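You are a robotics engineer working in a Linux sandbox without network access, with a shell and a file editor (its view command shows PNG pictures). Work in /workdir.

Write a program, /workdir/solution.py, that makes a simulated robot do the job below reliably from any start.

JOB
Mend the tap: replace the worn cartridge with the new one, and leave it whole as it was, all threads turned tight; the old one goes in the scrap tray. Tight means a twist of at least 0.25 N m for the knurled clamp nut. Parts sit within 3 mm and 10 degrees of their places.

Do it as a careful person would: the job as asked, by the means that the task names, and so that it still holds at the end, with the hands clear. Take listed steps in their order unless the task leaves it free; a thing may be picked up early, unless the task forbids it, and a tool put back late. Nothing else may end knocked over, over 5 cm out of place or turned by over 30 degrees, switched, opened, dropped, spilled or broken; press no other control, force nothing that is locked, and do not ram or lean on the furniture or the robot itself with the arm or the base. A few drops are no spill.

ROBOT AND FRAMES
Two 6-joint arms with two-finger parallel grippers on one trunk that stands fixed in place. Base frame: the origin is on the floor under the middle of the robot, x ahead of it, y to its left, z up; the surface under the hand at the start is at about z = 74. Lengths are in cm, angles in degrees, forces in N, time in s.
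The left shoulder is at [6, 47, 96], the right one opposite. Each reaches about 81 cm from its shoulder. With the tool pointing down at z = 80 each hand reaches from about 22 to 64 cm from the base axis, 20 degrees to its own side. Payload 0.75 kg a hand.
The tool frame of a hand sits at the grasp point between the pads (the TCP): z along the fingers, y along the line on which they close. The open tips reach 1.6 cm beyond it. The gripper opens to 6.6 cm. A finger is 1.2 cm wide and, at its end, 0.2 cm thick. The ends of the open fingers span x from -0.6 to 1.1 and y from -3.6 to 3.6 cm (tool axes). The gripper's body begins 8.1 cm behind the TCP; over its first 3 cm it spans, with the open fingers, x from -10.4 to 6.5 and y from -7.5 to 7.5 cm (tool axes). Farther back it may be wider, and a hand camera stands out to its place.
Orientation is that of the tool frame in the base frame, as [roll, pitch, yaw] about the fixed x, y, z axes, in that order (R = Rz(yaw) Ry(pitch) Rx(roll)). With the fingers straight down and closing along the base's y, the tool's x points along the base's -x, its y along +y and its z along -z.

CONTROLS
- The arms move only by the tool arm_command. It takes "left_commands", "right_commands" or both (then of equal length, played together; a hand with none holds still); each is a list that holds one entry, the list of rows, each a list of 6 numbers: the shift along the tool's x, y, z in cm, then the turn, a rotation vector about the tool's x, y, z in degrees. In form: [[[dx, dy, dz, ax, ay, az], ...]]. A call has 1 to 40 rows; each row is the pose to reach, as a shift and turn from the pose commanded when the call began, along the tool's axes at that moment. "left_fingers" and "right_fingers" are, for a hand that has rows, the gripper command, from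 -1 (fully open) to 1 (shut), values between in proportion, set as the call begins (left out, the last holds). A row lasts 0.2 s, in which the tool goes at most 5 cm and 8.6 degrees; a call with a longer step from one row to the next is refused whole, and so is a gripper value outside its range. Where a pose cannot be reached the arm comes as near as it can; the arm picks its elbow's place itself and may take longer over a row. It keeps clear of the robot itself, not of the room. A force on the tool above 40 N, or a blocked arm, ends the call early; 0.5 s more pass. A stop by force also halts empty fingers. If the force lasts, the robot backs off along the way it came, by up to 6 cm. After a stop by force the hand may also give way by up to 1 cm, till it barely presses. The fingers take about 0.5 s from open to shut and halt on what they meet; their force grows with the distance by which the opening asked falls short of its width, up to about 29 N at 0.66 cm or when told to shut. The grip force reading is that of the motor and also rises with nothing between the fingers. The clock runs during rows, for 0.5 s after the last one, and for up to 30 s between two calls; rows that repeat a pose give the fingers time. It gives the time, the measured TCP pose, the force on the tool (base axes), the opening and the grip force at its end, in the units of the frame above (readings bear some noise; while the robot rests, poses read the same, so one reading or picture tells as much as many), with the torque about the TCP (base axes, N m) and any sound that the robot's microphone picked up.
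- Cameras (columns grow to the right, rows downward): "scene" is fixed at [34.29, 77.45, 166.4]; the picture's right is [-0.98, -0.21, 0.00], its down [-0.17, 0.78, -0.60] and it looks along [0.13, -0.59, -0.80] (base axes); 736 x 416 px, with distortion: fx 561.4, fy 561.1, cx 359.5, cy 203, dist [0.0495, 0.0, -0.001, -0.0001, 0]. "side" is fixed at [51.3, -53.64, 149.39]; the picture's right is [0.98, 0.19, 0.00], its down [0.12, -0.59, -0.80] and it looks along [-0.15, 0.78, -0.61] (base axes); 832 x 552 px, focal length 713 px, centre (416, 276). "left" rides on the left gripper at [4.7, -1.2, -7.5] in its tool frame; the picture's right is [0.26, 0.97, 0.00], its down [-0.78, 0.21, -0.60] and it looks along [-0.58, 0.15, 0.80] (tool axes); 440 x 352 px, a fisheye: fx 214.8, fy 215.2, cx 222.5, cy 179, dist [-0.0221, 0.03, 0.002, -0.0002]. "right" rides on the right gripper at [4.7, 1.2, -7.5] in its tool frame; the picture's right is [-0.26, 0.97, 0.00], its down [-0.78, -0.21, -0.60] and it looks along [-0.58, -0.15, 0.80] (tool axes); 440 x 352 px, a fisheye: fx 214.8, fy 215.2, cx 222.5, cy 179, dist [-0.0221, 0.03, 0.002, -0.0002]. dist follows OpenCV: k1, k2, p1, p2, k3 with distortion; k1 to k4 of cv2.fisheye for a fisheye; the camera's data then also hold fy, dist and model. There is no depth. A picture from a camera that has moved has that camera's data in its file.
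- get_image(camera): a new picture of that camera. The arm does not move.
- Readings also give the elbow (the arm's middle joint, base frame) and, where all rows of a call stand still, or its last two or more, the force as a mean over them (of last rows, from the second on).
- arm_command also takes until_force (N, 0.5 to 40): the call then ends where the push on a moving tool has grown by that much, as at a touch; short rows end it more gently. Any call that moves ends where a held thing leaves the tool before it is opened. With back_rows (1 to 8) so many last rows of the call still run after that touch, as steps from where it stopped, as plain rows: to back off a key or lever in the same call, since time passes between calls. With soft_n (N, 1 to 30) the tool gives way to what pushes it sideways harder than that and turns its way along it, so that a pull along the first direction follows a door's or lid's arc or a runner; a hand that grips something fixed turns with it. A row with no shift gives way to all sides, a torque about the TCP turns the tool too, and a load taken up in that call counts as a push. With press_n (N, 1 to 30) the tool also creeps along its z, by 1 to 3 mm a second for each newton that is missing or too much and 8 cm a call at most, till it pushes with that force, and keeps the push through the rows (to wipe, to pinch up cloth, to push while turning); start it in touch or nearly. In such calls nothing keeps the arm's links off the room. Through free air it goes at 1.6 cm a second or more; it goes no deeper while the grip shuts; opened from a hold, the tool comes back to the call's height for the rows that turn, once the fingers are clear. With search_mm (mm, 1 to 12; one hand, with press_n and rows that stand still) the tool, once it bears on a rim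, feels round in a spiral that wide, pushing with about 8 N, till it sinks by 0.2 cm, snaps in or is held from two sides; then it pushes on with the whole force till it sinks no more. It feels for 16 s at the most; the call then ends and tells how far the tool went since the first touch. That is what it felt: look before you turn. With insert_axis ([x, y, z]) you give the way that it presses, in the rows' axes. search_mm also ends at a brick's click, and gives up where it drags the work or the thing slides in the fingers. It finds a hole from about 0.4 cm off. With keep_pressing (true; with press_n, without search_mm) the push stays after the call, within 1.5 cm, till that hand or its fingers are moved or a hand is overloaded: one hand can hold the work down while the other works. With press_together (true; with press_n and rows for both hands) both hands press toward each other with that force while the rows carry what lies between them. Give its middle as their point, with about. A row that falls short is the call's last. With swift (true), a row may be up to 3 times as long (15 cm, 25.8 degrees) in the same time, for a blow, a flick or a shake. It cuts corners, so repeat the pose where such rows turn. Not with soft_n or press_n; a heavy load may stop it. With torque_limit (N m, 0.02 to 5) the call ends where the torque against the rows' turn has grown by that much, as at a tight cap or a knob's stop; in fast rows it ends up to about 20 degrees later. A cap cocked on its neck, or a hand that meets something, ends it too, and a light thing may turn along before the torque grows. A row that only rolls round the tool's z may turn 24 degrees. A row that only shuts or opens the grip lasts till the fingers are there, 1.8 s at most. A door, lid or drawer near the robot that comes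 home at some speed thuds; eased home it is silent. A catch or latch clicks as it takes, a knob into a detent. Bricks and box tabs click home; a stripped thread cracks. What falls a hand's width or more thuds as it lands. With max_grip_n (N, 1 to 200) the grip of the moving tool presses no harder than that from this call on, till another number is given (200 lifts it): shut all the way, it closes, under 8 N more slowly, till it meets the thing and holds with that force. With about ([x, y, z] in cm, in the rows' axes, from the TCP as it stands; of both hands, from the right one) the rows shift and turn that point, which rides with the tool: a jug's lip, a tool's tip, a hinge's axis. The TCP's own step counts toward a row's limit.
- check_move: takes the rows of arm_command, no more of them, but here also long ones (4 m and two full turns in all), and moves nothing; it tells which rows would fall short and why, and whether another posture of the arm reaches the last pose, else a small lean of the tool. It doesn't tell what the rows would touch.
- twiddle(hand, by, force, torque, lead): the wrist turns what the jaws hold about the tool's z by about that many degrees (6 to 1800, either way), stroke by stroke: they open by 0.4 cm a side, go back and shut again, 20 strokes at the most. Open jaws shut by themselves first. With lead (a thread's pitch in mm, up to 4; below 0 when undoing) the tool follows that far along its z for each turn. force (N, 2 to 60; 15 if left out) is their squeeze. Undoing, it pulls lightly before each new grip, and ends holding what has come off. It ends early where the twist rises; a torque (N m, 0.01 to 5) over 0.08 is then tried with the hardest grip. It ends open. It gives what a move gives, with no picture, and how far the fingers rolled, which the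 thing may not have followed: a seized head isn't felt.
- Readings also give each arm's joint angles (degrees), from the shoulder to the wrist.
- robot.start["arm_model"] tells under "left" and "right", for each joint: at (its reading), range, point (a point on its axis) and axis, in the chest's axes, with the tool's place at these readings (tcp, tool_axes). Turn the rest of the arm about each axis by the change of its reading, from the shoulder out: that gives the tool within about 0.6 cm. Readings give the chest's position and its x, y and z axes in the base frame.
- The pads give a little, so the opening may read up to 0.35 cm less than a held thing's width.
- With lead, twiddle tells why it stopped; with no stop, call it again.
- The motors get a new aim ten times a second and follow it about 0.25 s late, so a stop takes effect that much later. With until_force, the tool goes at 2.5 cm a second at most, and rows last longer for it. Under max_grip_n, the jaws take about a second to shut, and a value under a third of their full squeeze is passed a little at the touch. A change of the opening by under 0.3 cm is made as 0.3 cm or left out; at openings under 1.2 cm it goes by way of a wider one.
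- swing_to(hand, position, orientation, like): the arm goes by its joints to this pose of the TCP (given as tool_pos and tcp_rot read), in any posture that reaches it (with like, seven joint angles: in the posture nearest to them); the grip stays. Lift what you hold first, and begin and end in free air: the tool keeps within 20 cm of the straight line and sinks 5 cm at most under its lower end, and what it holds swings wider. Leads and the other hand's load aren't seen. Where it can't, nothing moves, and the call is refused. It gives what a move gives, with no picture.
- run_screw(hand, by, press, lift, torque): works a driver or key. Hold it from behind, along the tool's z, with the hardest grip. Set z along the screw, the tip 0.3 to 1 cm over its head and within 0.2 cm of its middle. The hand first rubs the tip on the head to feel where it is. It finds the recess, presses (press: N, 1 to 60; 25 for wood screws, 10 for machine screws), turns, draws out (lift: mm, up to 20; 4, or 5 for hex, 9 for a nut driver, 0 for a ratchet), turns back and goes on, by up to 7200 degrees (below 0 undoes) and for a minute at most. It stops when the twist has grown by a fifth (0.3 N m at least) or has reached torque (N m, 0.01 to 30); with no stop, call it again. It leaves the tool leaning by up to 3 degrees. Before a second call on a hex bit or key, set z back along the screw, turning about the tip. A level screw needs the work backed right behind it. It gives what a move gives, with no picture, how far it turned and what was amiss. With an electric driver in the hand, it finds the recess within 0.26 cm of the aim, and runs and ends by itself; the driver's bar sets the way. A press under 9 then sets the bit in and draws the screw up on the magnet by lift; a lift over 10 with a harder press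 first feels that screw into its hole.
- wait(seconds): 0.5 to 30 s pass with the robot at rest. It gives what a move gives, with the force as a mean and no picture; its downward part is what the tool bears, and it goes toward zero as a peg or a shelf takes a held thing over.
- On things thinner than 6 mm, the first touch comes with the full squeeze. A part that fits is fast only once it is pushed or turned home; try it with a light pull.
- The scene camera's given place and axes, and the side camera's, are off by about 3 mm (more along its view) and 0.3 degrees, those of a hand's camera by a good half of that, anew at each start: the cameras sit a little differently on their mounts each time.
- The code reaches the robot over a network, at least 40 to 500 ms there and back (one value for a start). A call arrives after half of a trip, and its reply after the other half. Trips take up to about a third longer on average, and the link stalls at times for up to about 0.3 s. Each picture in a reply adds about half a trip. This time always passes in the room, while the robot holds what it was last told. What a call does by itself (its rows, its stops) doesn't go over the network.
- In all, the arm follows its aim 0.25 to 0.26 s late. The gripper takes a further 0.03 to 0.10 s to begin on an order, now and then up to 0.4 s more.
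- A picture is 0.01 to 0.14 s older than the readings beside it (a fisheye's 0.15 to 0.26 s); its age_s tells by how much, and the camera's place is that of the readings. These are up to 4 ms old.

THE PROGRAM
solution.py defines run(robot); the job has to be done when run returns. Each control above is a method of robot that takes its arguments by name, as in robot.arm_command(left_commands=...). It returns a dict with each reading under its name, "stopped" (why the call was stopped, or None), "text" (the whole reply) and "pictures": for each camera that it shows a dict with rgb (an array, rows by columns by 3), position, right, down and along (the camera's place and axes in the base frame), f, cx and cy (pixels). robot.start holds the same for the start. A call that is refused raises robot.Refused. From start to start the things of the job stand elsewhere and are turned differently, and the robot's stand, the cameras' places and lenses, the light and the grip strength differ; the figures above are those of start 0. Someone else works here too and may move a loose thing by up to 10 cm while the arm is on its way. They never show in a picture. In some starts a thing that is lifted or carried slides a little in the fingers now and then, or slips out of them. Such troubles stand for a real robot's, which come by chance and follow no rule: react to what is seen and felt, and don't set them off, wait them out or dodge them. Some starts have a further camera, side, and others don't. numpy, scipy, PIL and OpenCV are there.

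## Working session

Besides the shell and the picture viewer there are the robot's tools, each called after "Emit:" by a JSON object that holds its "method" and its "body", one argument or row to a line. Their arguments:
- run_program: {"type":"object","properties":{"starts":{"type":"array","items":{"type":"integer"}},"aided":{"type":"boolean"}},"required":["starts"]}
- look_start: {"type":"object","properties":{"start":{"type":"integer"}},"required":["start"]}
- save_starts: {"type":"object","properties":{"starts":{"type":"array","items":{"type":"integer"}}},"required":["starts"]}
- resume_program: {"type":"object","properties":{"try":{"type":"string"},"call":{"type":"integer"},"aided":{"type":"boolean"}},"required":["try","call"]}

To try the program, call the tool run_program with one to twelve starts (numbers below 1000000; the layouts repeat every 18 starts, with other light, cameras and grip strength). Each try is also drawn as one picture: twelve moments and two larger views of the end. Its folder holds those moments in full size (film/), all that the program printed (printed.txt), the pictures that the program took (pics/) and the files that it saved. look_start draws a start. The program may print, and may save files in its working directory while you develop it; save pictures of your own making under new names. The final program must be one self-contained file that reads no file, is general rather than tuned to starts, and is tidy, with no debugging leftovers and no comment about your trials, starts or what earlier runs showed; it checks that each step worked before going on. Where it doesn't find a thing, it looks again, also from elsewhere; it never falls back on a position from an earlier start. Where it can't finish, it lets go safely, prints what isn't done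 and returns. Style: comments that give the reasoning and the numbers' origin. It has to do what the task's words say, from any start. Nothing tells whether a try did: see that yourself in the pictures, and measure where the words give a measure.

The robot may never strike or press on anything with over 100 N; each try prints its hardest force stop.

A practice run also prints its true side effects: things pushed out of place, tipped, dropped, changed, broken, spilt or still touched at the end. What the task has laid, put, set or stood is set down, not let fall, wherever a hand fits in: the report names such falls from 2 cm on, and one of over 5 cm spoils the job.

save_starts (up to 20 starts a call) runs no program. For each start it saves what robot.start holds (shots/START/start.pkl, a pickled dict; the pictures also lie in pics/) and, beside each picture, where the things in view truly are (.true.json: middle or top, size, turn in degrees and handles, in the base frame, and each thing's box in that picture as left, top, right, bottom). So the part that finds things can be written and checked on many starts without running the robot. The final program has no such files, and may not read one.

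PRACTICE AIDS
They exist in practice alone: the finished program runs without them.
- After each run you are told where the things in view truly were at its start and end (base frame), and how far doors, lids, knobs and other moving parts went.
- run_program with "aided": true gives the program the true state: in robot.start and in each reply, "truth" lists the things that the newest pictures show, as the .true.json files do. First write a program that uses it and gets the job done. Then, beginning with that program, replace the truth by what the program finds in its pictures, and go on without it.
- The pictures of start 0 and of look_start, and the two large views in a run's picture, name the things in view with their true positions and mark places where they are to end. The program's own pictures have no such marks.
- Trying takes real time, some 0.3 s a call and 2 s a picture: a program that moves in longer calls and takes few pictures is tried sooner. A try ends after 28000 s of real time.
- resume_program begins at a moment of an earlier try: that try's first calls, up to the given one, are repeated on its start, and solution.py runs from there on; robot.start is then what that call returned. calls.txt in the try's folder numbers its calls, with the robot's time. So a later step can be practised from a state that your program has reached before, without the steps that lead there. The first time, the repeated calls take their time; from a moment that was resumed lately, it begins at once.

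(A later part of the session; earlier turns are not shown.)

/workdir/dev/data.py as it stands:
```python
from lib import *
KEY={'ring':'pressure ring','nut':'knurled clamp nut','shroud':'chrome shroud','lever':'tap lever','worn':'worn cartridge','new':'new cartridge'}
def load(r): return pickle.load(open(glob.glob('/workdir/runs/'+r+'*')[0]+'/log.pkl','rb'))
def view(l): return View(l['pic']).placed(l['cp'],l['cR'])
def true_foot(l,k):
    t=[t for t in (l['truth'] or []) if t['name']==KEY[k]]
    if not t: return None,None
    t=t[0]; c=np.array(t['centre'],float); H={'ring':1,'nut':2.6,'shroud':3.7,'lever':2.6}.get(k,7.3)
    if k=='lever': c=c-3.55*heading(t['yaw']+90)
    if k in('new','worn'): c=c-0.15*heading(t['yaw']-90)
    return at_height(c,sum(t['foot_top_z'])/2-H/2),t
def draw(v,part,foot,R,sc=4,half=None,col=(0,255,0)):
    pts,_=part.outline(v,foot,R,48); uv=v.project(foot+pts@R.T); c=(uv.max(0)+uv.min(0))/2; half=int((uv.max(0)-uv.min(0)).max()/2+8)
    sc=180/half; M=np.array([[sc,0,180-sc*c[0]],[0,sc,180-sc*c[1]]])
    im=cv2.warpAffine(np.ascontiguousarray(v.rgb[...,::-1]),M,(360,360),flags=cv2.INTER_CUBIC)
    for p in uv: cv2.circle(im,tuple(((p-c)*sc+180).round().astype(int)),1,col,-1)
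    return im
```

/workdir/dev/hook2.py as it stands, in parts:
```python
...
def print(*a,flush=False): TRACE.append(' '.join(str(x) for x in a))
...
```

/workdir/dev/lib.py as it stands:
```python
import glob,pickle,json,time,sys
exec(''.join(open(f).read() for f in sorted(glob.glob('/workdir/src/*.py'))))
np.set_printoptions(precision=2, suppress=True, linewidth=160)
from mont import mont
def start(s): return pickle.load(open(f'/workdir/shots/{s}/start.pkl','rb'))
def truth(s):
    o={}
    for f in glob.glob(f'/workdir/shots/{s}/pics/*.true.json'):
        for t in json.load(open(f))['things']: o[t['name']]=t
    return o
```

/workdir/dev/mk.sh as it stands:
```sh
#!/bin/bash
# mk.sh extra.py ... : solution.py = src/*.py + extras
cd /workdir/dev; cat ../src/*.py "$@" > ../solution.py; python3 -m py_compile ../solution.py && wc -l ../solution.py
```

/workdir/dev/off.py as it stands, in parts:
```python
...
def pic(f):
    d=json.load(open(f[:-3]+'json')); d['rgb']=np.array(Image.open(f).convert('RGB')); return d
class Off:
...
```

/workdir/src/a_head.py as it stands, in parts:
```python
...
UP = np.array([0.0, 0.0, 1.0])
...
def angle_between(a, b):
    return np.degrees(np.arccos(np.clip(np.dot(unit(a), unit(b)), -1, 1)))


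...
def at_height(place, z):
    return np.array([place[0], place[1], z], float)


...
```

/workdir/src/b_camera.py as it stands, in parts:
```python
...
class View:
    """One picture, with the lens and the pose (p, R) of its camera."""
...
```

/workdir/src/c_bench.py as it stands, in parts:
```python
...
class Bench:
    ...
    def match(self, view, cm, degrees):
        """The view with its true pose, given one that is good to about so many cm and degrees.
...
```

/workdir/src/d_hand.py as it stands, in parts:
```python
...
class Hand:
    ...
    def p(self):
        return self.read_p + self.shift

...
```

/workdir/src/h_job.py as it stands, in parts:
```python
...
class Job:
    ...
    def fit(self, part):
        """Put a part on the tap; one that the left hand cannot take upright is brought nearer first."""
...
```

Emit:
{"method": "run_program", "body": {
  "starts": [82,83,84,85,86,87,88,89,90,91,92,93]
}}

```text
start 82: the program ran to its end; ended at 870 s after 440 calls; force stops 0; side effects: none; picture: runs/046_start82/film.png
truly, at the start (base frame, cm): new cartridge middle [55.1, -5.8, 77.6], turned -132.0 degrees; chrome shroud middle [49.0, 15.0, 87.0], turned -90.0 degrees; tap lever middle [52.6, 15.0, 90.2], turned -90.0 degrees; mixer scrap top [54.4, -19.0, 74.4], turned -94.0 degrees; scrap tray middle [54.4, -19.0, 75.2], turned -94.0 degrees
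truly, at the end (base frame, cm): new cartridge middle [48.9, 15.0, 86.9], turned -90.0 degrees; chrome shroud middle [49.0, 15.0, 87.0], turned -91.0 degrees; tap lever middle [52.6, 14.9, 90.2], turned -91.0 degrees; worn cartridge middle [54.7, -18.6, 78.0], turned 135.0 degrees; mixer scrap top [54.4, -19.0, 74.4], turned -94.0 degrees
something was in the way of the clamp nut; trying again
something was in the way of the clamp nut; trying again
something was in the way of the clamp nut; trying again
something was in the way of the clamp nut; trying again
The tap is mended, and the worn cartridge is in the scrap tray.

start 83: the program ran to its end; ended at 724 s after 388 calls; force stops 0; side effects: none; picture: runs/046_start83/film.png
truly, at the start (base frame, cm): new cartridge middle [58.3, 11.7, 77.6], turned -111.0 degrees; chrome shroud middle [49.0, 25.0, 87.0], turned -90.0 degrees; tap lever middle [52.6, 25.0, 90.2], turned -90.0 degrees; mixer scrap top [47.0, -2.1, 74.4], turned -79.0 degrees; scrap tray middle [47.0, -2.1, 75.2], turned -79.0 degrees
truly, at the end (base frame, cm): new cartridge middle [48.9, 25.0, 86.9], turned -90.0 degrees; chrome shroud middle [49.0, 25.0, 87.0], turned -92.0 degrees; tap lever middle [52.6, 25.0, 90.2], turned -91.0 degrees; worn cartridge middle [47.5, -2.1, 78.0], turned 160.0 degrees; mixer scrap top [47.0, -2.1, 74.4], turned -79.0 degrees
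The tap is mended, and the worn cartridge is in the scrap tray.

start 84: the program ran to its end; ended at 673 s after 375 calls; force stops 0; side effects: none; picture: runs/046_start84/film.png
truly, at the start (base frame, cm): new cartridge middle [35.8, -1.0, 77.6], turned 3.0 degrees; chrome shroud middle [49.0, 25.0, 87.0], turned -90.0 degrees; tap lever middle [52.6, 25.0, 90.2], turned -90.0 degrees; mixer scrap top [53.5, 7.1, 74.4], turned -39.0 degrees; scrap tray middle [53.5, 7.1, 75.2], turned -39.0 degrees
truly, at the end (base frame, cm): new cartridge middle [48.9, 25.0, 86.9], turned -90.0 degrees; chrome shroud middle [49.0, 25.0, 87.0], turned -91.0 degrees; tap lever middle [52.6, 25.0, 90.2], turned -90.0 degrees; worn cartridge middle [54.0, 7.2, 78.0], turned 170.0 degrees; mixer scrap top [53.5, 7.1, 74.4], turned -39.0 degrees
The tap is mended, and the worn cartridge is in the scrap tray.

start 85: the program ran to its end; ended at 766 s after 389 calls; force stops 0; side effects: none; picture: runs/046_start85/film.png
truly, at the start (base frame, cm): new cartridge middle [41.4, 0.0, 77.6], turned -100.0 degrees; chrome shroud middle [49.0, 25.0, 87.0], turned -90.0 degrees; tap lever middle [52.6, 25.0, 90.2], turned -90.0 degrees; mixer scrap top [54.1, 2.1, 74.4], turned -145.0 degrees; scrap tray middle [54.1, 2.1, 75.2], turned -145.0 degrees
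truly, at the end (base frame, cm): new cartridge middle [48.9, 25.0, 86.9], turned -88.0 degrees; chrome shroud middle [49.0, 25.0, 87.0], turned -93.0 degrees; tap lever middle [52.5, 25.0, 90.2], turned -91.0 degrees; worn cartridge middle [54.9, 2.0, 78.0], turned 137.0 degrees; mixer scrap top [54.1, 2.1, 74.4], turned -145.0 degrees
The tap is mended, and the worn cartridge is in the scrap tray.

start 86: the program ran to its end; ended at 796 s after 406 calls; force stops 0; side effects: none; picture: runs/046_start86/film.png
truly, at the start (base frame, cm): new cartridge middle [42.0, 5.2, 77.6], turned 106.0 degrees; chrome shroud middle [49.0, 20.0, 87.0], turned -90.0 degrees; tap lever middle [52.6, 20.0, 90.2], turned -90.0 degrees; mixer scrap top [56.3, 1.4, 74.4], turned -34.0 degrees; scrap tray middle [56.3, 1.4, 75.2], turned -34.0 degrees
truly, at the end (base frame, cm): new cartridge middle [48.9, 20.0, 86.9], turned -90.0 degrees; chrome shroud middle [49.0, 20.0, 87.0], turned -96.0 degrees; tap lever middle [52.5, 19.9, 90.3], turned -91.0 degrees; worn cartridge middle [58.0, 0.5, 78.0], turned 142.0 degrees; mixer scrap top [56.3, 1.4, 74.4], turned -34.0 degrees
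the clamp nut slipped; trying again
The tap is mended, and the worn cartridge is in the scrap tray.

start 87: the program ran to its end; ended at 800 s after 368 calls; force stops 1, the hardest at 40 N; side effects: none; picture: runs/046_start87/film.png
truly, at the start (base frame, cm): new cartridge middle [40.1, 6.0, 77.6], turned 96.0 degrees; chrome shroud middle [54.0, 25.0, 87.0], turned -90.0 degrees; tap lever middle [57.6, 25.0, 90.2], turned -90.0 degrees; mixer scrap top [52.1, 4.1, 74.4], turned 174.0 degrees
truly, at the end (base frame, cm): new cartridge middle [53.9, 25.0, 86.9], turned -90.0 degrees; chrome shroud middle [54.0, 25.0, 87.0], turned -92.0 degrees; tap lever middle [57.5, 24.9, 90.2], turned -92.0 degrees; worn cartridge middle [52.8, 3.5, 78.0], turned 160.0 degrees; mixer scrap top [52.1, 4.1, 74.4], turned 174.0 degrees
The tap is mended, and the worn cartridge is in the scrap tray.

start 88: the program ran to its end; ended at 678 s after 373 calls; force stops 0; side effects: none; picture: runs/046_start88/film.png
truly, at the start (base frame, cm): new cartridge middle [37.7, 3.1, 77.6], turned -140.0 degrees; chrome shroud middle [49.0, 15.0, 87.0], turned -90.0 degrees; tap lever middle [52.6, 15.0, 90.2], turned -90.0 degrees; mixer scrap top [54.5, -9.6, 74.4], turned -91.0 degrees; scrap tray middle [54.5, -9.6, 75.2], turned -91.0 degrees
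truly, at the end (base frame, cm): new cartridge middle [48.9, 15.0, 86.9], turned -89.0 degrees; chrome shroud middle [49.0, 15.0, 87.0], turned -87.0 degrees; tap lever middle [52.5, 15.0, 90.2], turned -90.0 degrees; worn cartridge middle [54.7, -9.1, 78.0], turned 130.0 degrees; mixer scrap top [54.5, -9.6, 74.4], turned -91.0 degrees
The tap is mended, and the worn cartridge is in the scrap tray.

start 89: the program ran to its end; ended at 735 s after 388 calls; force stops 0; side effects: none; picture: runs/046_start89/film.png
truly, at the start (base frame, cm): new cartridge middle [34.9, -3.4, 77.6], turned 121.0 degrees; chrome shroud middle [49.0, 15.0, 87.0], turned -90.0 degrees; tap lever middle [52.6, 15.0, 90.2], turned -90.0 degrees; mixer scrap top [53.8, -3.5, 74.4], turned -82.0 degrees; scrap tray middle [53.8, -3.5, 75.2], turned -82.0 degrees
truly, at the end (base frame, cm): new cartridge middle [48.9, 15.0, 86.9], turned -92.0 degrees; chrome shroud middle [49.0, 15.0, 87.0], turned -90.0 degrees; tap lever middle [52.6, 14.9, 90.2], turned -91.0 degrees; worn cartridge middle [54.2, -3.0, 78.0], turned 139.0 degrees; mixer scrap top [53.8, -3.5, 74.4], turned -82.0 degrees
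The tap is mended, and the worn cartridge is in the scrap tray.

start 90: the program ran to its end; ended at 1523 s after 746 calls; force stops 0; side effects: none; picture: runs/046_start90/film.png
truly, at the start (base frame, cm): new cartridge middle [35.6, -4.1, 77.6], turned 40.0 degrees; chrome shroud middle [49.0, 25.0, 87.0], turned -90.0 degrees; tap lever middle [52.6, 25.0, 90.2], turned -90.0 degrees; mixer scrap top [37.2, 12.4, 74.4], turned -74.0 degrees
truly, at the end (base frame, cm): new cartridge middle [48.8, 25.0, 87.0], turned -91.0 degrees; pressure ring middle [48.6, 25.2, 88.8], turned -105.0 degrees; knurled clamp nut middle [48.8, 25.1, 89.2], turned -10.0 degrees; chrome shroud middle [35.2, 35.4, 75.9], turned -175.0 degrees; tap lever middle [44.7, 43.2, 75.3], turned -91.0 degrees; worn cartridge middle [37.5, 12.5, 78.0], turned 161.0 degrees; mixer scrap top [37.2, 12.4, 74.4], turned -74.0 degrees
the pressure ring does not sit right; trying again
the pressure ring does not sit right; trying again
the pressure ring does not sit right; trying again
the clamp nut does not sit right; trying again
the clamp nut slipped; trying again
the clamp nut does not sit right; trying again
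the clamp nut slipped; trying again
the clamp nut did not find its way in; trying again
the clamp nut did not find its way in; trying again
the clamp nut did not find its way in; trying again
the clamp nut did not find its way in; trying again
Stopped: the clamp nut could not be handled.  Not done: fitting the clamp nut, fitting the shroud, fitting the lever.

start 91: the program ran to its end; ended at 864 s after 375 calls; force stops 0; side effects: none; picture: runs/046_start91/film.png
truly, at the start (base frame, cm): new cartridge middle [45.5, 9.1, 77.6], turned -112.0 degrees; chrome shroud middle [54.0, 20.0, 87.0], turned -90.0 degrees; tap lever middle [57.6, 20.0, 90.2], turned -90.0 degrees; mixer scrap top [46.9, -8.2, 74.4], turned -70.0 degrees; scrap tray middle [46.9, -8.2, 75.2], turned -70.0 degrees
truly, at the end (base frame, cm): new cartridge middle [53.9, 20.0, 86.9], turned -88.0 degrees; chrome shroud middle [54.0, 20.0, 87.0], turned -90.0 degrees; tap lever middle [57.6, 20.0, 90.2], turned -89.0 degrees; worn cartridge middle [47.4, -7.7, 78.0], turned 139.0 degrees; mixer scrap top [46.9, -8.2, 74.4], turned -70.0 degrees
The tap is mended, and the worn cartridge is in the scrap tray.

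start 92: the program ran to its end; ended at 714 s after 372 calls; force stops 0; side effects: none; picture: runs/046_start92/film.png
truly, at the start (base frame, cm): new cartridge middle [37.0, 0.7, 77.6], turned 47.0 degrees; chrome shroud middle [49.0, 25.0, 87.0], turned -90.0 degrees; tap lever middle [52.6, 25.0, 90.2], turned -90.0 degrees; mixer scrap top [47.9, -2.5, 74.4], turned 76.0 degrees; scrap tray middle [47.9, -2.5, 75.2], turned 76.0 degrees
truly, at the end (base frame, cm): new cartridge middle [48.9, 25.0, 86.9], turned -91.0 degrees; chrome shroud middle [49.0, 25.0, 87.0], turned -93.0 degrees; tap lever middle [52.5, 24.9, 90.2], turned -92.0 degrees; worn cartridge middle [48.5, -1.8, 78.0], turned 137.0 degrees; mixer scrap top [47.9, -2.5, 74.4], turned 76.0 degrees
The tap is mended, and the worn cartridge is in the scrap tray.

start 93: the program ran to its end; ended at 755 s after 392 calls; force stops 0; side effects: none; picture: runs/046_start93/film.png
truly, at the start (base frame, cm): new cartridge middle [60.7, 5.7, 77.6], turned 14.0 degrees; chrome shroud middle [49.0, 20.0, 87.0], turned -90.0 degrees; tap lever middle [52.6, 20.0, 90.2], turned -90.0 degrees; mixer scrap top [41.4, -5.4, 74.4], turned -24.0 degrees; scrap tray middle [41.4, -5.4, 75.2], turned -24.0 degrees
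truly, at the end (base frame, cm): new cartridge middle [48.9, 20.0, 86.9], turned -90.0 degrees; chrome shroud middle [49.0, 20.0, 87.0], turned -92.0 degrees; tap lever middle [52.6, 19.9, 90.2], turned -91.0 degrees; worn cartridge middle [41.8, -5.4, 78.0], turned 157.0 degrees; mixer scrap top [41.4, -5.4, 74.4], turned -24.0 degrees
The tap is mended, and the worn cartridge is in the scrap tray.
```

```bash
cd /workdir; cat dev/off.py dev/sheet.py dev/cq.py; ls runs/046_start90/pics | wc -l; head -5 runs/046_start90/calls.txt | cut -c1-250; ls runs/046_start90/pics | grep png | tr '\n' ' '
```

```text
from data import *
from PIL import Image
def pic(f):
    d=json.load(open(f[:-3]+'json')); d['rgb']=np.array(Image.open(f).convert('RGB')); return d
class Off:
    def __init__(s,run):
        s.run=run=glob.glob('/workdir/runs/'+run)[0]
        sc=sorted(glob.glob(run+'/pics/*_scene.png'))[:2]; s0=View(pic(sc[0])); views=[View(pic(sc[1])).placed(s0.p,s0.R),s0]
        b=s.b=Bench(); block=next(x for x in map(find_block,views) if x is not None)
        b.hide_tap(block,4.5)
        for v in views: b.add(v)
        top=at_height(block,LEVER_TOP); dots=[]
        s.files={int(f.split('/')[-1].split('_')[0]):f for f in glob.glob(run+'/pics/*_left.png')+glob.glob(run+'/pics/*_right.png')}
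        for i,n in enumerate(sorted(s.files)[1:7]):
            v,sc=b.match(View(pic(s.files[n])),1.5,3); d=find_dots(v,top,5 if i==0 else 1) if i<5 else None; b.add(v)
            if d is not None: top=v.hit(d,LEVER_TOP).mean(0); dots.append((len(b.views)-1,d)); b.hide_tap(top,3.5)
        b.adjust(); o=np.array([b.views[i].p for i,d in dots]); r=np.array([b.views[i].rays(d) for i,d in dots])
        top=(meet(o,r[:,0])+meet(o,r[:,1]))/2; s.tap=at_height(top,BENCH_Z); b.rescale((LEVER_TOP-BENCH_Z)/(top[2]-BENCH_Z),s.tap); s.scene=b.views[0]
    def view(s,n): return s.b.match(View(pic(s.files[n])),1.5,3)[0]
import sys,glob
from PIL import Image, ImageDraw
run,a,b=sys.argv[1],int(sys.argv[2]),int(sys.argv[3]); out=sys.argv[4] if len(sys.argv)>4 else 'v/a.png'
fs=sorted(glob.glob(f'/workdir/runs/{run}/pics/*_left.png')+glob.glob(f'/workdir/runs/{run}/pics/*_right.png'))
sel=[f for f in fs if a<=int(f.split('/')[-1].split('_')[0])<=b]
n=6; w,h=330,264
W=Image.new('RGB',(w*n,h*((len(sel)+n-1)//n)))
for i,f in enumerate(sel):
    im=Image.open(f).convert('RGB').resize((w,h),Image.LANCZOS); ImageDraw.Draw(im).text((5,5),f.split('/')[-1],fill=(255,255,0)); W.paste(im,(w*(i%n),h*(i//n)))
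W.save('/workdir/'+out); print(len(sel))
import sys,pickle,glob,numpy as np
from scipy.spatial.transform import Rotation
np.set_printoptions(precision=1, suppress=True, linewidth=220)
run=sorted(glob.glob('/workdir/runs/'+sys.argv[1]+'*'))[-1]
C,W=pickle.load(open(run+'/calls.pkl','rb')); a,b=int(sys.argv[2]),int(sys.argv[3])
for c in C:
    if a<=c['n']<=b:
        print(c['n'],c['side'][0],'r',c['rows'],'p',c['p'],'z',c['R'][:,2].round(2),'q',np.array(c['q'])[[0,1,3,4,5,6]].round(),[l[:230] for l in c['text'].split('\n') if not l.startswith(('left_','right_','chest','time','stops so','get_','pic'))][:2])
216
1 2.5 s arm_command
2 5.4 s arm_command
3 5.6 s get_image
4 11.2 s arm_command
5 11.4 s get_image
000_left.png 000_right.png 000_scene.png 000_side.png 004_scene.png 007_left.png 011_left.png 015_left.png 019_left.png 023_left.png 027_left.png 031_left.png 044_left.png 051_left.png 057_left.png 071_left.png 081_left.png 086_left.png 088_left.png 128_left.png 140_left.png 145_left.png 157_left.png 166_left.png 171_left.png 184_left.png 193_left.png 197_left.png 202_left.png 211_left.png 216_left.png 223_left.png 228_left.png 233_left.png 240_left.png 247_left.png 268_left.png 273_left.png 280_left.png 287_left.png 302_left.png 304_left.png 307_left.png 320_left.png 328_left.png 330_left.png 337_left.png 344_left.png 356_left.png 358_left.png 361_left.png 372_left.png 381_left.png 383_left.png 390_left.png 397_left.png 412_left.png 414_left.png 417_left.png 428_left.png 434_left.png 437_left.png 444_left.png 450_left.png 463_left.png 467_left.png 474_left.png 480_left.png 490_left.png 492_left.png 495_left.png 497_left.png 519_left.png 522_left.png 542_left.png 553_left.png 555_left.png 562_left.png 568_left.png 580_left.png 582_left.png 585_left.png 587_left.png 609_left.png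 611_left.png 633_left.png 643_left.png 645_left.png 653_left.png 659_left.png 674_left.png 684_left.png 686_left.png 688_left.png 695_left.png 701_left.png 717_left.png 728_left.png 730_left.png 732_left.png 739_left.png 745_left.png 760_left.png 770_left.png 772_left.png 774_left.png 781_left.png 787_left.png 
```

View /workdir/runs/046_start90/film.png

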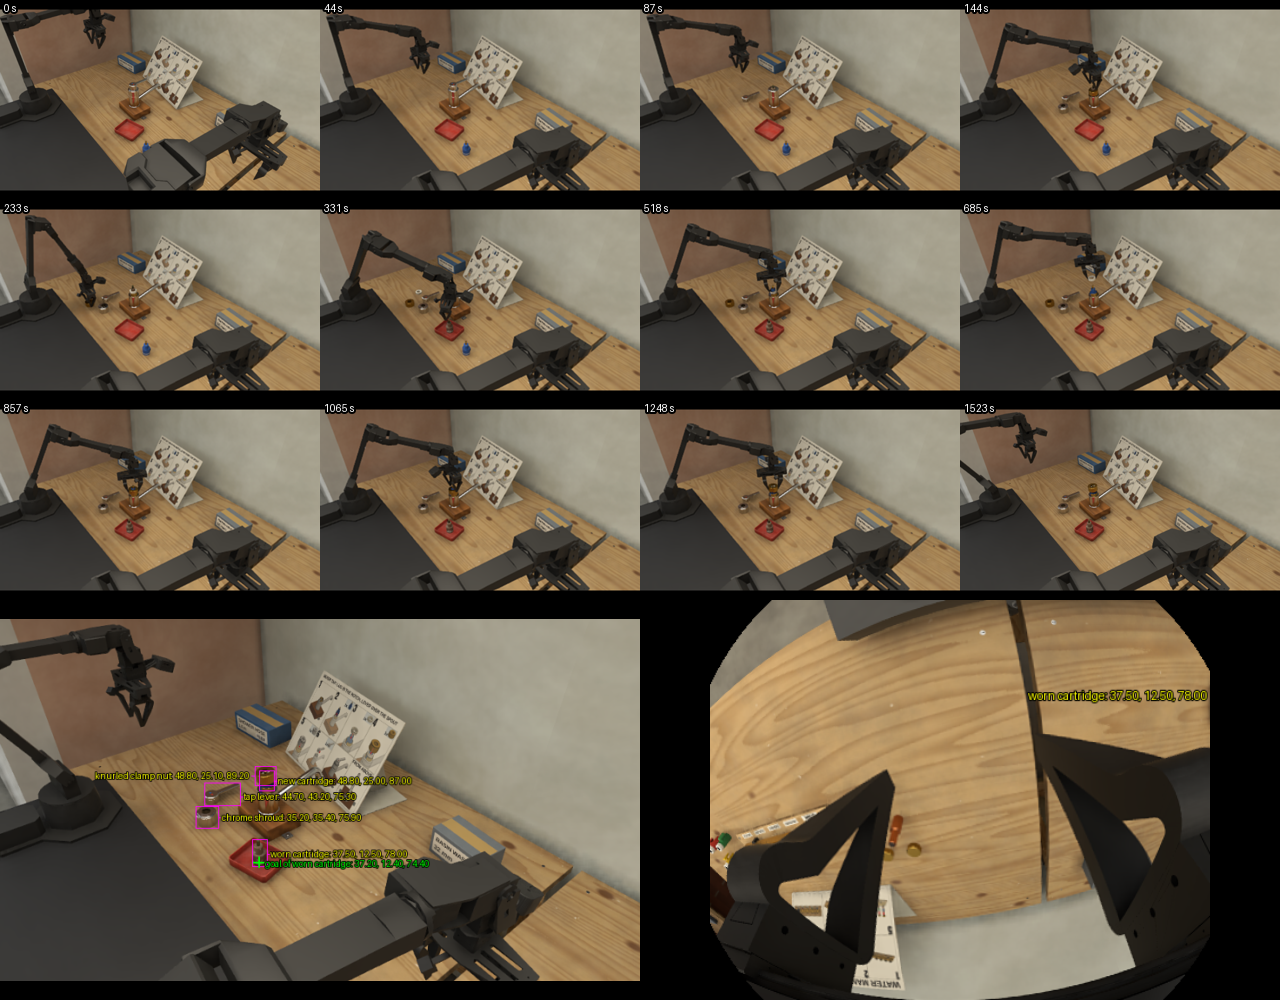

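```bash
cd /workdir/dev && python3 sheet.py 046_start90 268 522
```

```text
38
```

View /workdir/v/a.png

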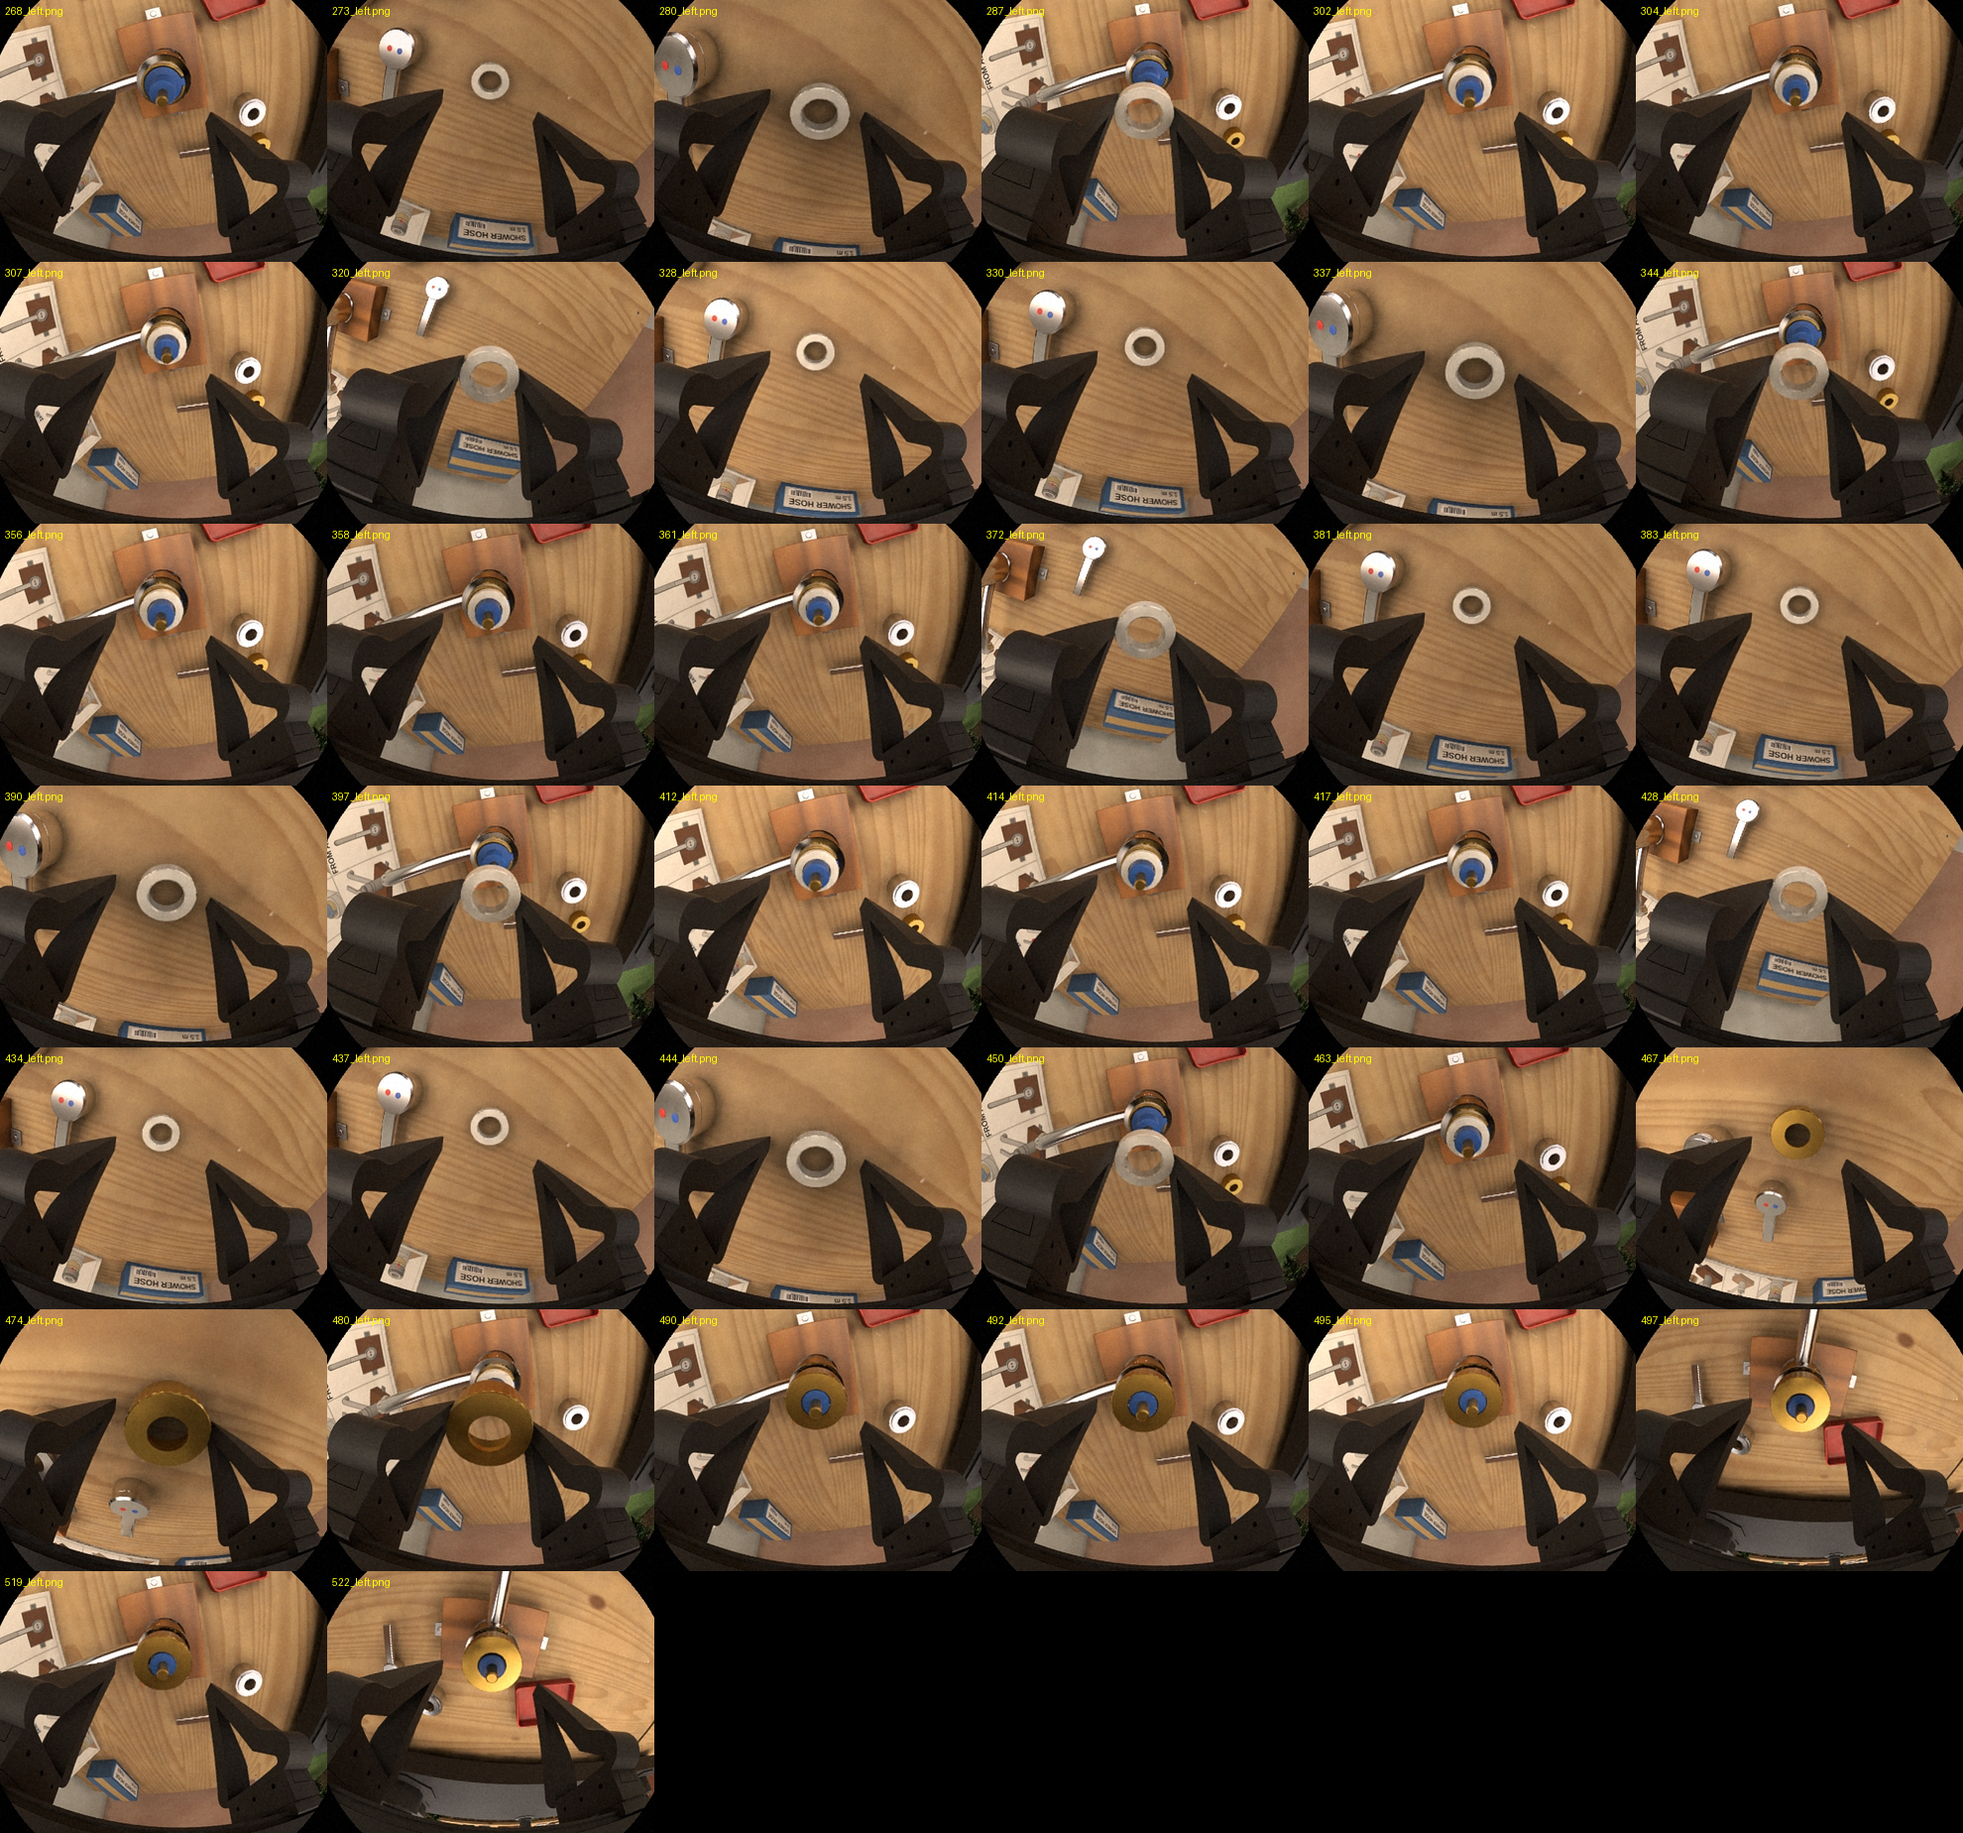

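```bash
cd /workdir/dev && cat data.py | head -30; cat > t64.py <<'EOF'
from off import *
o=Off('046_start90'); print('tap',o.tap,'scene',o.scene.p,o.scene.R[:,2])
for v in o.b.views: print(v.p)
def show(n,cls,z=0,tap=None):
    v,sc=o.b.match(View(pic(o.files[n])),1.5,3); p=cls(); tap=o.tap if tap is None else tap
    q,f,R=p.fit(v,at_height(tap,p.seat_z+z),np.eye(3),0.3,1.2,2); print(n,p.name,'match %.2f q %.2f'%(sc,q),f-at_height(o.tap,p.seat_z),'tilt %.1f'%angle_between(R[:,2],UP),'cam',v.p); return f
show(31,Lever); f=show(57,Shroud); tap=0.3*o.tap+0.7*f; f=show(86,Nut,tap=tap); tap=0.3*tap+0.7*f; show(88,Nut,tap=tap); show(145,Ring,tap=tap); show(171,WornCartridge,tap=tap); show(268,NewCartridge,tap=tap)
for n in (302,304,307,356,358,412,414,463): show(n,Ring,tap=tap)
for n in (490,492,495,497,519,522): show(n,Nut,0.6,tap=tap)
EOF
python3 t64.py
```

```text
from lib import *
KEY={'ring':'pressure ring','nut':'knurled clamp nut','shroud':'chrome shroud','lever':'tap lever','worn':'worn cartridge','new':'new cartridge'}
def load(r): return pickle.load(open(glob.glob('/workdir/runs/'+r+'*')[0]+'/log.pkl','rb'))
def view(l): return View(l['pic']).placed(l['cp'],l['cR'])
def true_foot(l,k):
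    t=[t for t in (l['truth'] or []) if t['name']==KEY[k]]
    if not t: return None,None
    t=t[0]; c=np.array(t['centre'],float); H={'ring':1,'nut':2.6,'shroud':3.7,'lever':2.6}.get(k,7.3)
    if k=='lever': c=c-3.55*heading(t['yaw']+90)
    if k in('new','worn'): c=c-0.15*heading(t['yaw']-90)
    return at_height(c,sum(t['foot_top_z'])/2-H/2),t
def draw(v,part,foot,R,sc=4,half=None,col=(0,255,0)):
    pts,_=part.outline(v,foot,R,48); uv=v.project(foot+pts@R.T); c=(uv.max(0)+uv.min(0))/2; half=int((uv.max(0)-uv.min(0)).max()/2+8)
    sc=180/half; M=np.array([[sc,0,180-sc*c[0]],[0,sc,180-sc*c[1]]])
    im=cv2.warpAffine(np.ascontiguousarray(v.rgb[...,::-1]),M,(360,360),flags=cv2.INTER_CUBIC)
    for p in uv: cv2.circle(im,tuple(((p-c)*sc+180).round().astype(int)),1,col,-1)
    return im
tap [49.66 25.4  74.  ] scene [ -8.27 -66.23 160.2 ] [ 0.51  0.63 -0.58]
[ -8.27 -66.23 160.2 ]
[ -8.27 -66.17 160.27]
[ 48.62  29.84 105.68]
[ 54.67  27.21 102.85]
[ 48.61  30.67 102.72]
[ 44.59  24.23 103.41]
[ 50.88  20.05 103.49]
[ 36.84  42.84 103.71]
31 lever match 0.95 q 0.83 [-0.04  0.04  0.07] tilt 0.2 cam [ 45.09  24.28 103.47]
57 shroud match 0.92 q 0.72 [-0.05 -0.05  0.2 ] tilt 0.5 cam [ 48.45  20.52 100.26]
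86 clamp nut match 0.91 q 0.67 [-0.08 -0.08  0.26] tilt 0.1 cam [ 48.38  20.37 100.25]
88 clamp nut match 0.94 q 0.79 [ 0.   -0.06  0.19] tilt 0.4 cam [ 54.91  25.98 100.09]
145 pressure ring match 0.91 q 0.79 [-0.18 -0.09  0.35] tilt 0.5 cam [ 48.39  20.45 101.34]
171 worn cartridge match 0.90 q 0.85 [-0.14 -0.08  0.55] tilt 1.3 cam [ 48.31  20.46 101.45]
268 new cartridge match 0.91 q 0.81 [-0.09 -0.03  0.39] tilt 0.7 cam [ 48.    21.23 101.09]
302 pressure ring match 0.91 q 0.76 [-0.21 -0.1   0.35] tilt 0.4 cam [ 48.04  20.54 100.95]
304 pressure ring match 0.91 q 0.75 [-0.23 -0.11  0.36] tilt 0.5 cam [ 47.96  20.56 101.23]
307 pressure ring match 0.91 q 0.78 [-0.21 -0.13  0.29] tilt 0.6 cam [ 48.37  20.43 102.19]
356 pressure ring match 0.91 q 0.72 [-0.2  -0.06  0.34] tilt 0.6 cam [ 47.94  20.9  100.96]
358 pressure ring match 0.90 q 0.72 [-0.19 -0.1   0.37] tilt 0.6 cam [ 48.07  20.69 101.37]
412 pressure ring match 0.92 q 0.70 [-0.07 -0.08  0.36] tilt 0.4 cam [ 48.13  20.98 100.95]
414 pressure ring match 0.90 q 0.73 [-0.07 -0.06  0.31] tilt 0.4 cam [ 48.13  20.66 101.48]
463 pressure ring match 0.90 q 0.76 [-0.05 -0.13  0.28] tilt 0.5 cam [ 48.55  20.31 100.81]
490 clamp nut match 0.91 q 0.80 [-0.07 -0.09  0.88] tilt 0.2 cam [ 48.43  20.51 100.56]
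492 clamp nut match 0.91 q 0.77 [-0.07 -0.08  0.88] tilt 0.1 cam [ 48.38  20.52 100.17]
495 clamp nut match 0.91 q 0.83 [-0.05 -0.07  0.89] tilt 0.2 cam [ 48.38  20.49 101.08]
497 clamp nut match 0.94 q 0.94 [ 0.02 -0.06  0.82] tilt 0.3 cam [ 54.96  26.06 100.83]
519 clamp nut match 0.91 q 0.77 [-0.08 -0.08  0.84] tilt 0.1 cam [ 48.06  20.38 101.2 ]
522 clamp nut match 0.94 q 0.90 [ 0.02 -0.03  0.82] tilt 0.3 cam [ 54.7   26.08 100.93]
```

```bash
cd /workdir/dev && ./mk.sh hook.py hook2.py
```

```text
2209 ../solution.py
```

Emit:
{"method": "run_program", "body": {
  "starts": [90,82,86,87],
  "aided": true
}}

```text
start 90: the program ran to its end; ended at 1200 s after 628 calls; force stops 0; side effects: none; picture: runs/047_start90/film.png
truly, at the start (base frame, cm): new cartridge middle [35.6, -4.1, 77.6], turned 40.0 degrees; chrome shroud middle [49.0, 25.0, 87.0], turned -90.0 degrees; tap lever middle [52.6, 25.0, 90.2], turned -90.0 degrees; mixer scrap top [37.2, 12.4, 74.4], turned -74.0 degrees
truly, at the end (base frame, cm): new cartridge middle [48.9, 25.0, 87.0], turned -90.0 degrees; pressure ring middle [49.0, 25.0, 87.1], turned -97.0 degrees; knurled clamp nut middle [31.8, 45.0, 75.3], turned -91.0 degrees; chrome shroud middle [35.6, 35.3, 75.9], turned -175.0 degrees; tap lever middle [44.7, 43.2, 75.3], turned -91.0 degrees; worn cartridge middle [37.4, 12.6, 78.0], turned 161.0 degrees; mixer scrap top [37.2, 12.4, 74.4], turned -74.0 degrees
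the pressure ring does not sit right; trying again
the pressure ring does not sit right; trying again
the pressure ring does not sit right; trying again
the pressure ring does not sit right; trying again
the pressure ring does not sit right; trying again
the pressure ring does not sit right; trying again
the pressure ring does not sit right; trying again
the pressure ring does not sit right; trying again
Stopped: the pressure ring could not be handled.  Not done: fitting the pressure ring, fitting the clamp nut,

start 82: the program ran to its end; ended at 763 s after 401 calls; force stops 0; side effects: none; picture: runs/047_start82/film.png
truly, at the start (base frame, cm): new cartridge middle [55.1, -5.8, 77.6], turned -132.0 degrees; chrome shroud middle [49.0, 15.0, 87.0], turned -90.0 degrees; tap lever middle [52.6, 15.0, 90.2], turned -90.0 degrees; mixer scrap top [54.4, -19.0, 74.4], turned -94.0 degrees; scrap tray middle [54.4, -19.0, 75.2], turned -94.0 degrees
truly, at the end (base frame, cm): new cartridge middle [48.9, 15.0, 86.9], turned -91.0 degrees; chrome shroud middle [49.0, 15.0, 87.0], turned -93.0 degrees; tap lever middle [52.5, 14.8, 90.2], turned -92.0 degrees; worn cartridge middle [55.0, -18.6, 78.0], turned 132.0 degrees; mixer scrap top [54.4, -19.0, 74.4], turned -94.0 degrees
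The tap is mended, and the worn cartridge is in the scrap tray.

start 86: the program ran to its end; ended at 688 s after 374 calls; force stops 0; side effects: none; picture: runs/047_start86/film.png
truly, at the start (base frame, cm): new cartridge middle [42.0, 5.2, 77.6], turned 106.0 degrees; chrome shroud middle [49.0, 20.0, 87.0], turned -90.0 degrees; tap lever middle [52.6, 20.0, 90.2], turned -90.0 degrees; mixer scrap top [56.3, 1.4, 74.4], turned -34.0 degrees; scrap tray middle [56.3, 1.4, 75.2], turned -34.0 degrees
truly, at the end (base frame, cm): new cartridge middle [48.9, 20.0, 86.9], turned -89.0 degrees; chrome shroud middle [49.0, 20.0, 87.0], turned 143.0 degrees; tap lever middle [52.6, 20.0, 90.2], turned -90.0 degrees; worn cartridge middle [57.5, 0.6, 78.0], turned 143.0 degrees; mixer scrap top [56.3, 1.4, 74.4], turned -34.0 degrees
the shroud slipped; trying again
The tap is mended, and the worn cartridge is in the scrap tray.

start 87: the program ran to its end; ended at 849 s after 384 calls; force stops 0; side effects: none; picture: runs/047_start87/film.png
truly, at the start (base frame, cm): new cartridge middle [40.1, 6.0, 77.6], turned 96.0 degrees; chrome shroud middle [54.0, 25.0, 87.0], turned -90.0 degrees; tap lever middle [57.6, 25.0, 90.2], turned -90.0 degrees; mixer scrap top [52.1, 4.1, 74.4], turned 174.0 degrees
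truly, at the end (base frame, cm): new cartridge middle [53.9, 25.0, 86.9], turned -91.0 degrees; chrome shroud middle [54.0, 25.0, 87.0], turned -92.0 degrees; tap lever middle [57.5, 24.9, 90.2], turned -92.0 degrees; worn cartridge middle [52.3, 3.8, 78.0], turned 161.0 degrees; mixer scrap top [52.1, 4.1, 74.4], turned 174.0 degrees
The tap is mended, and the worn cartridge is in the scrap tray.
```

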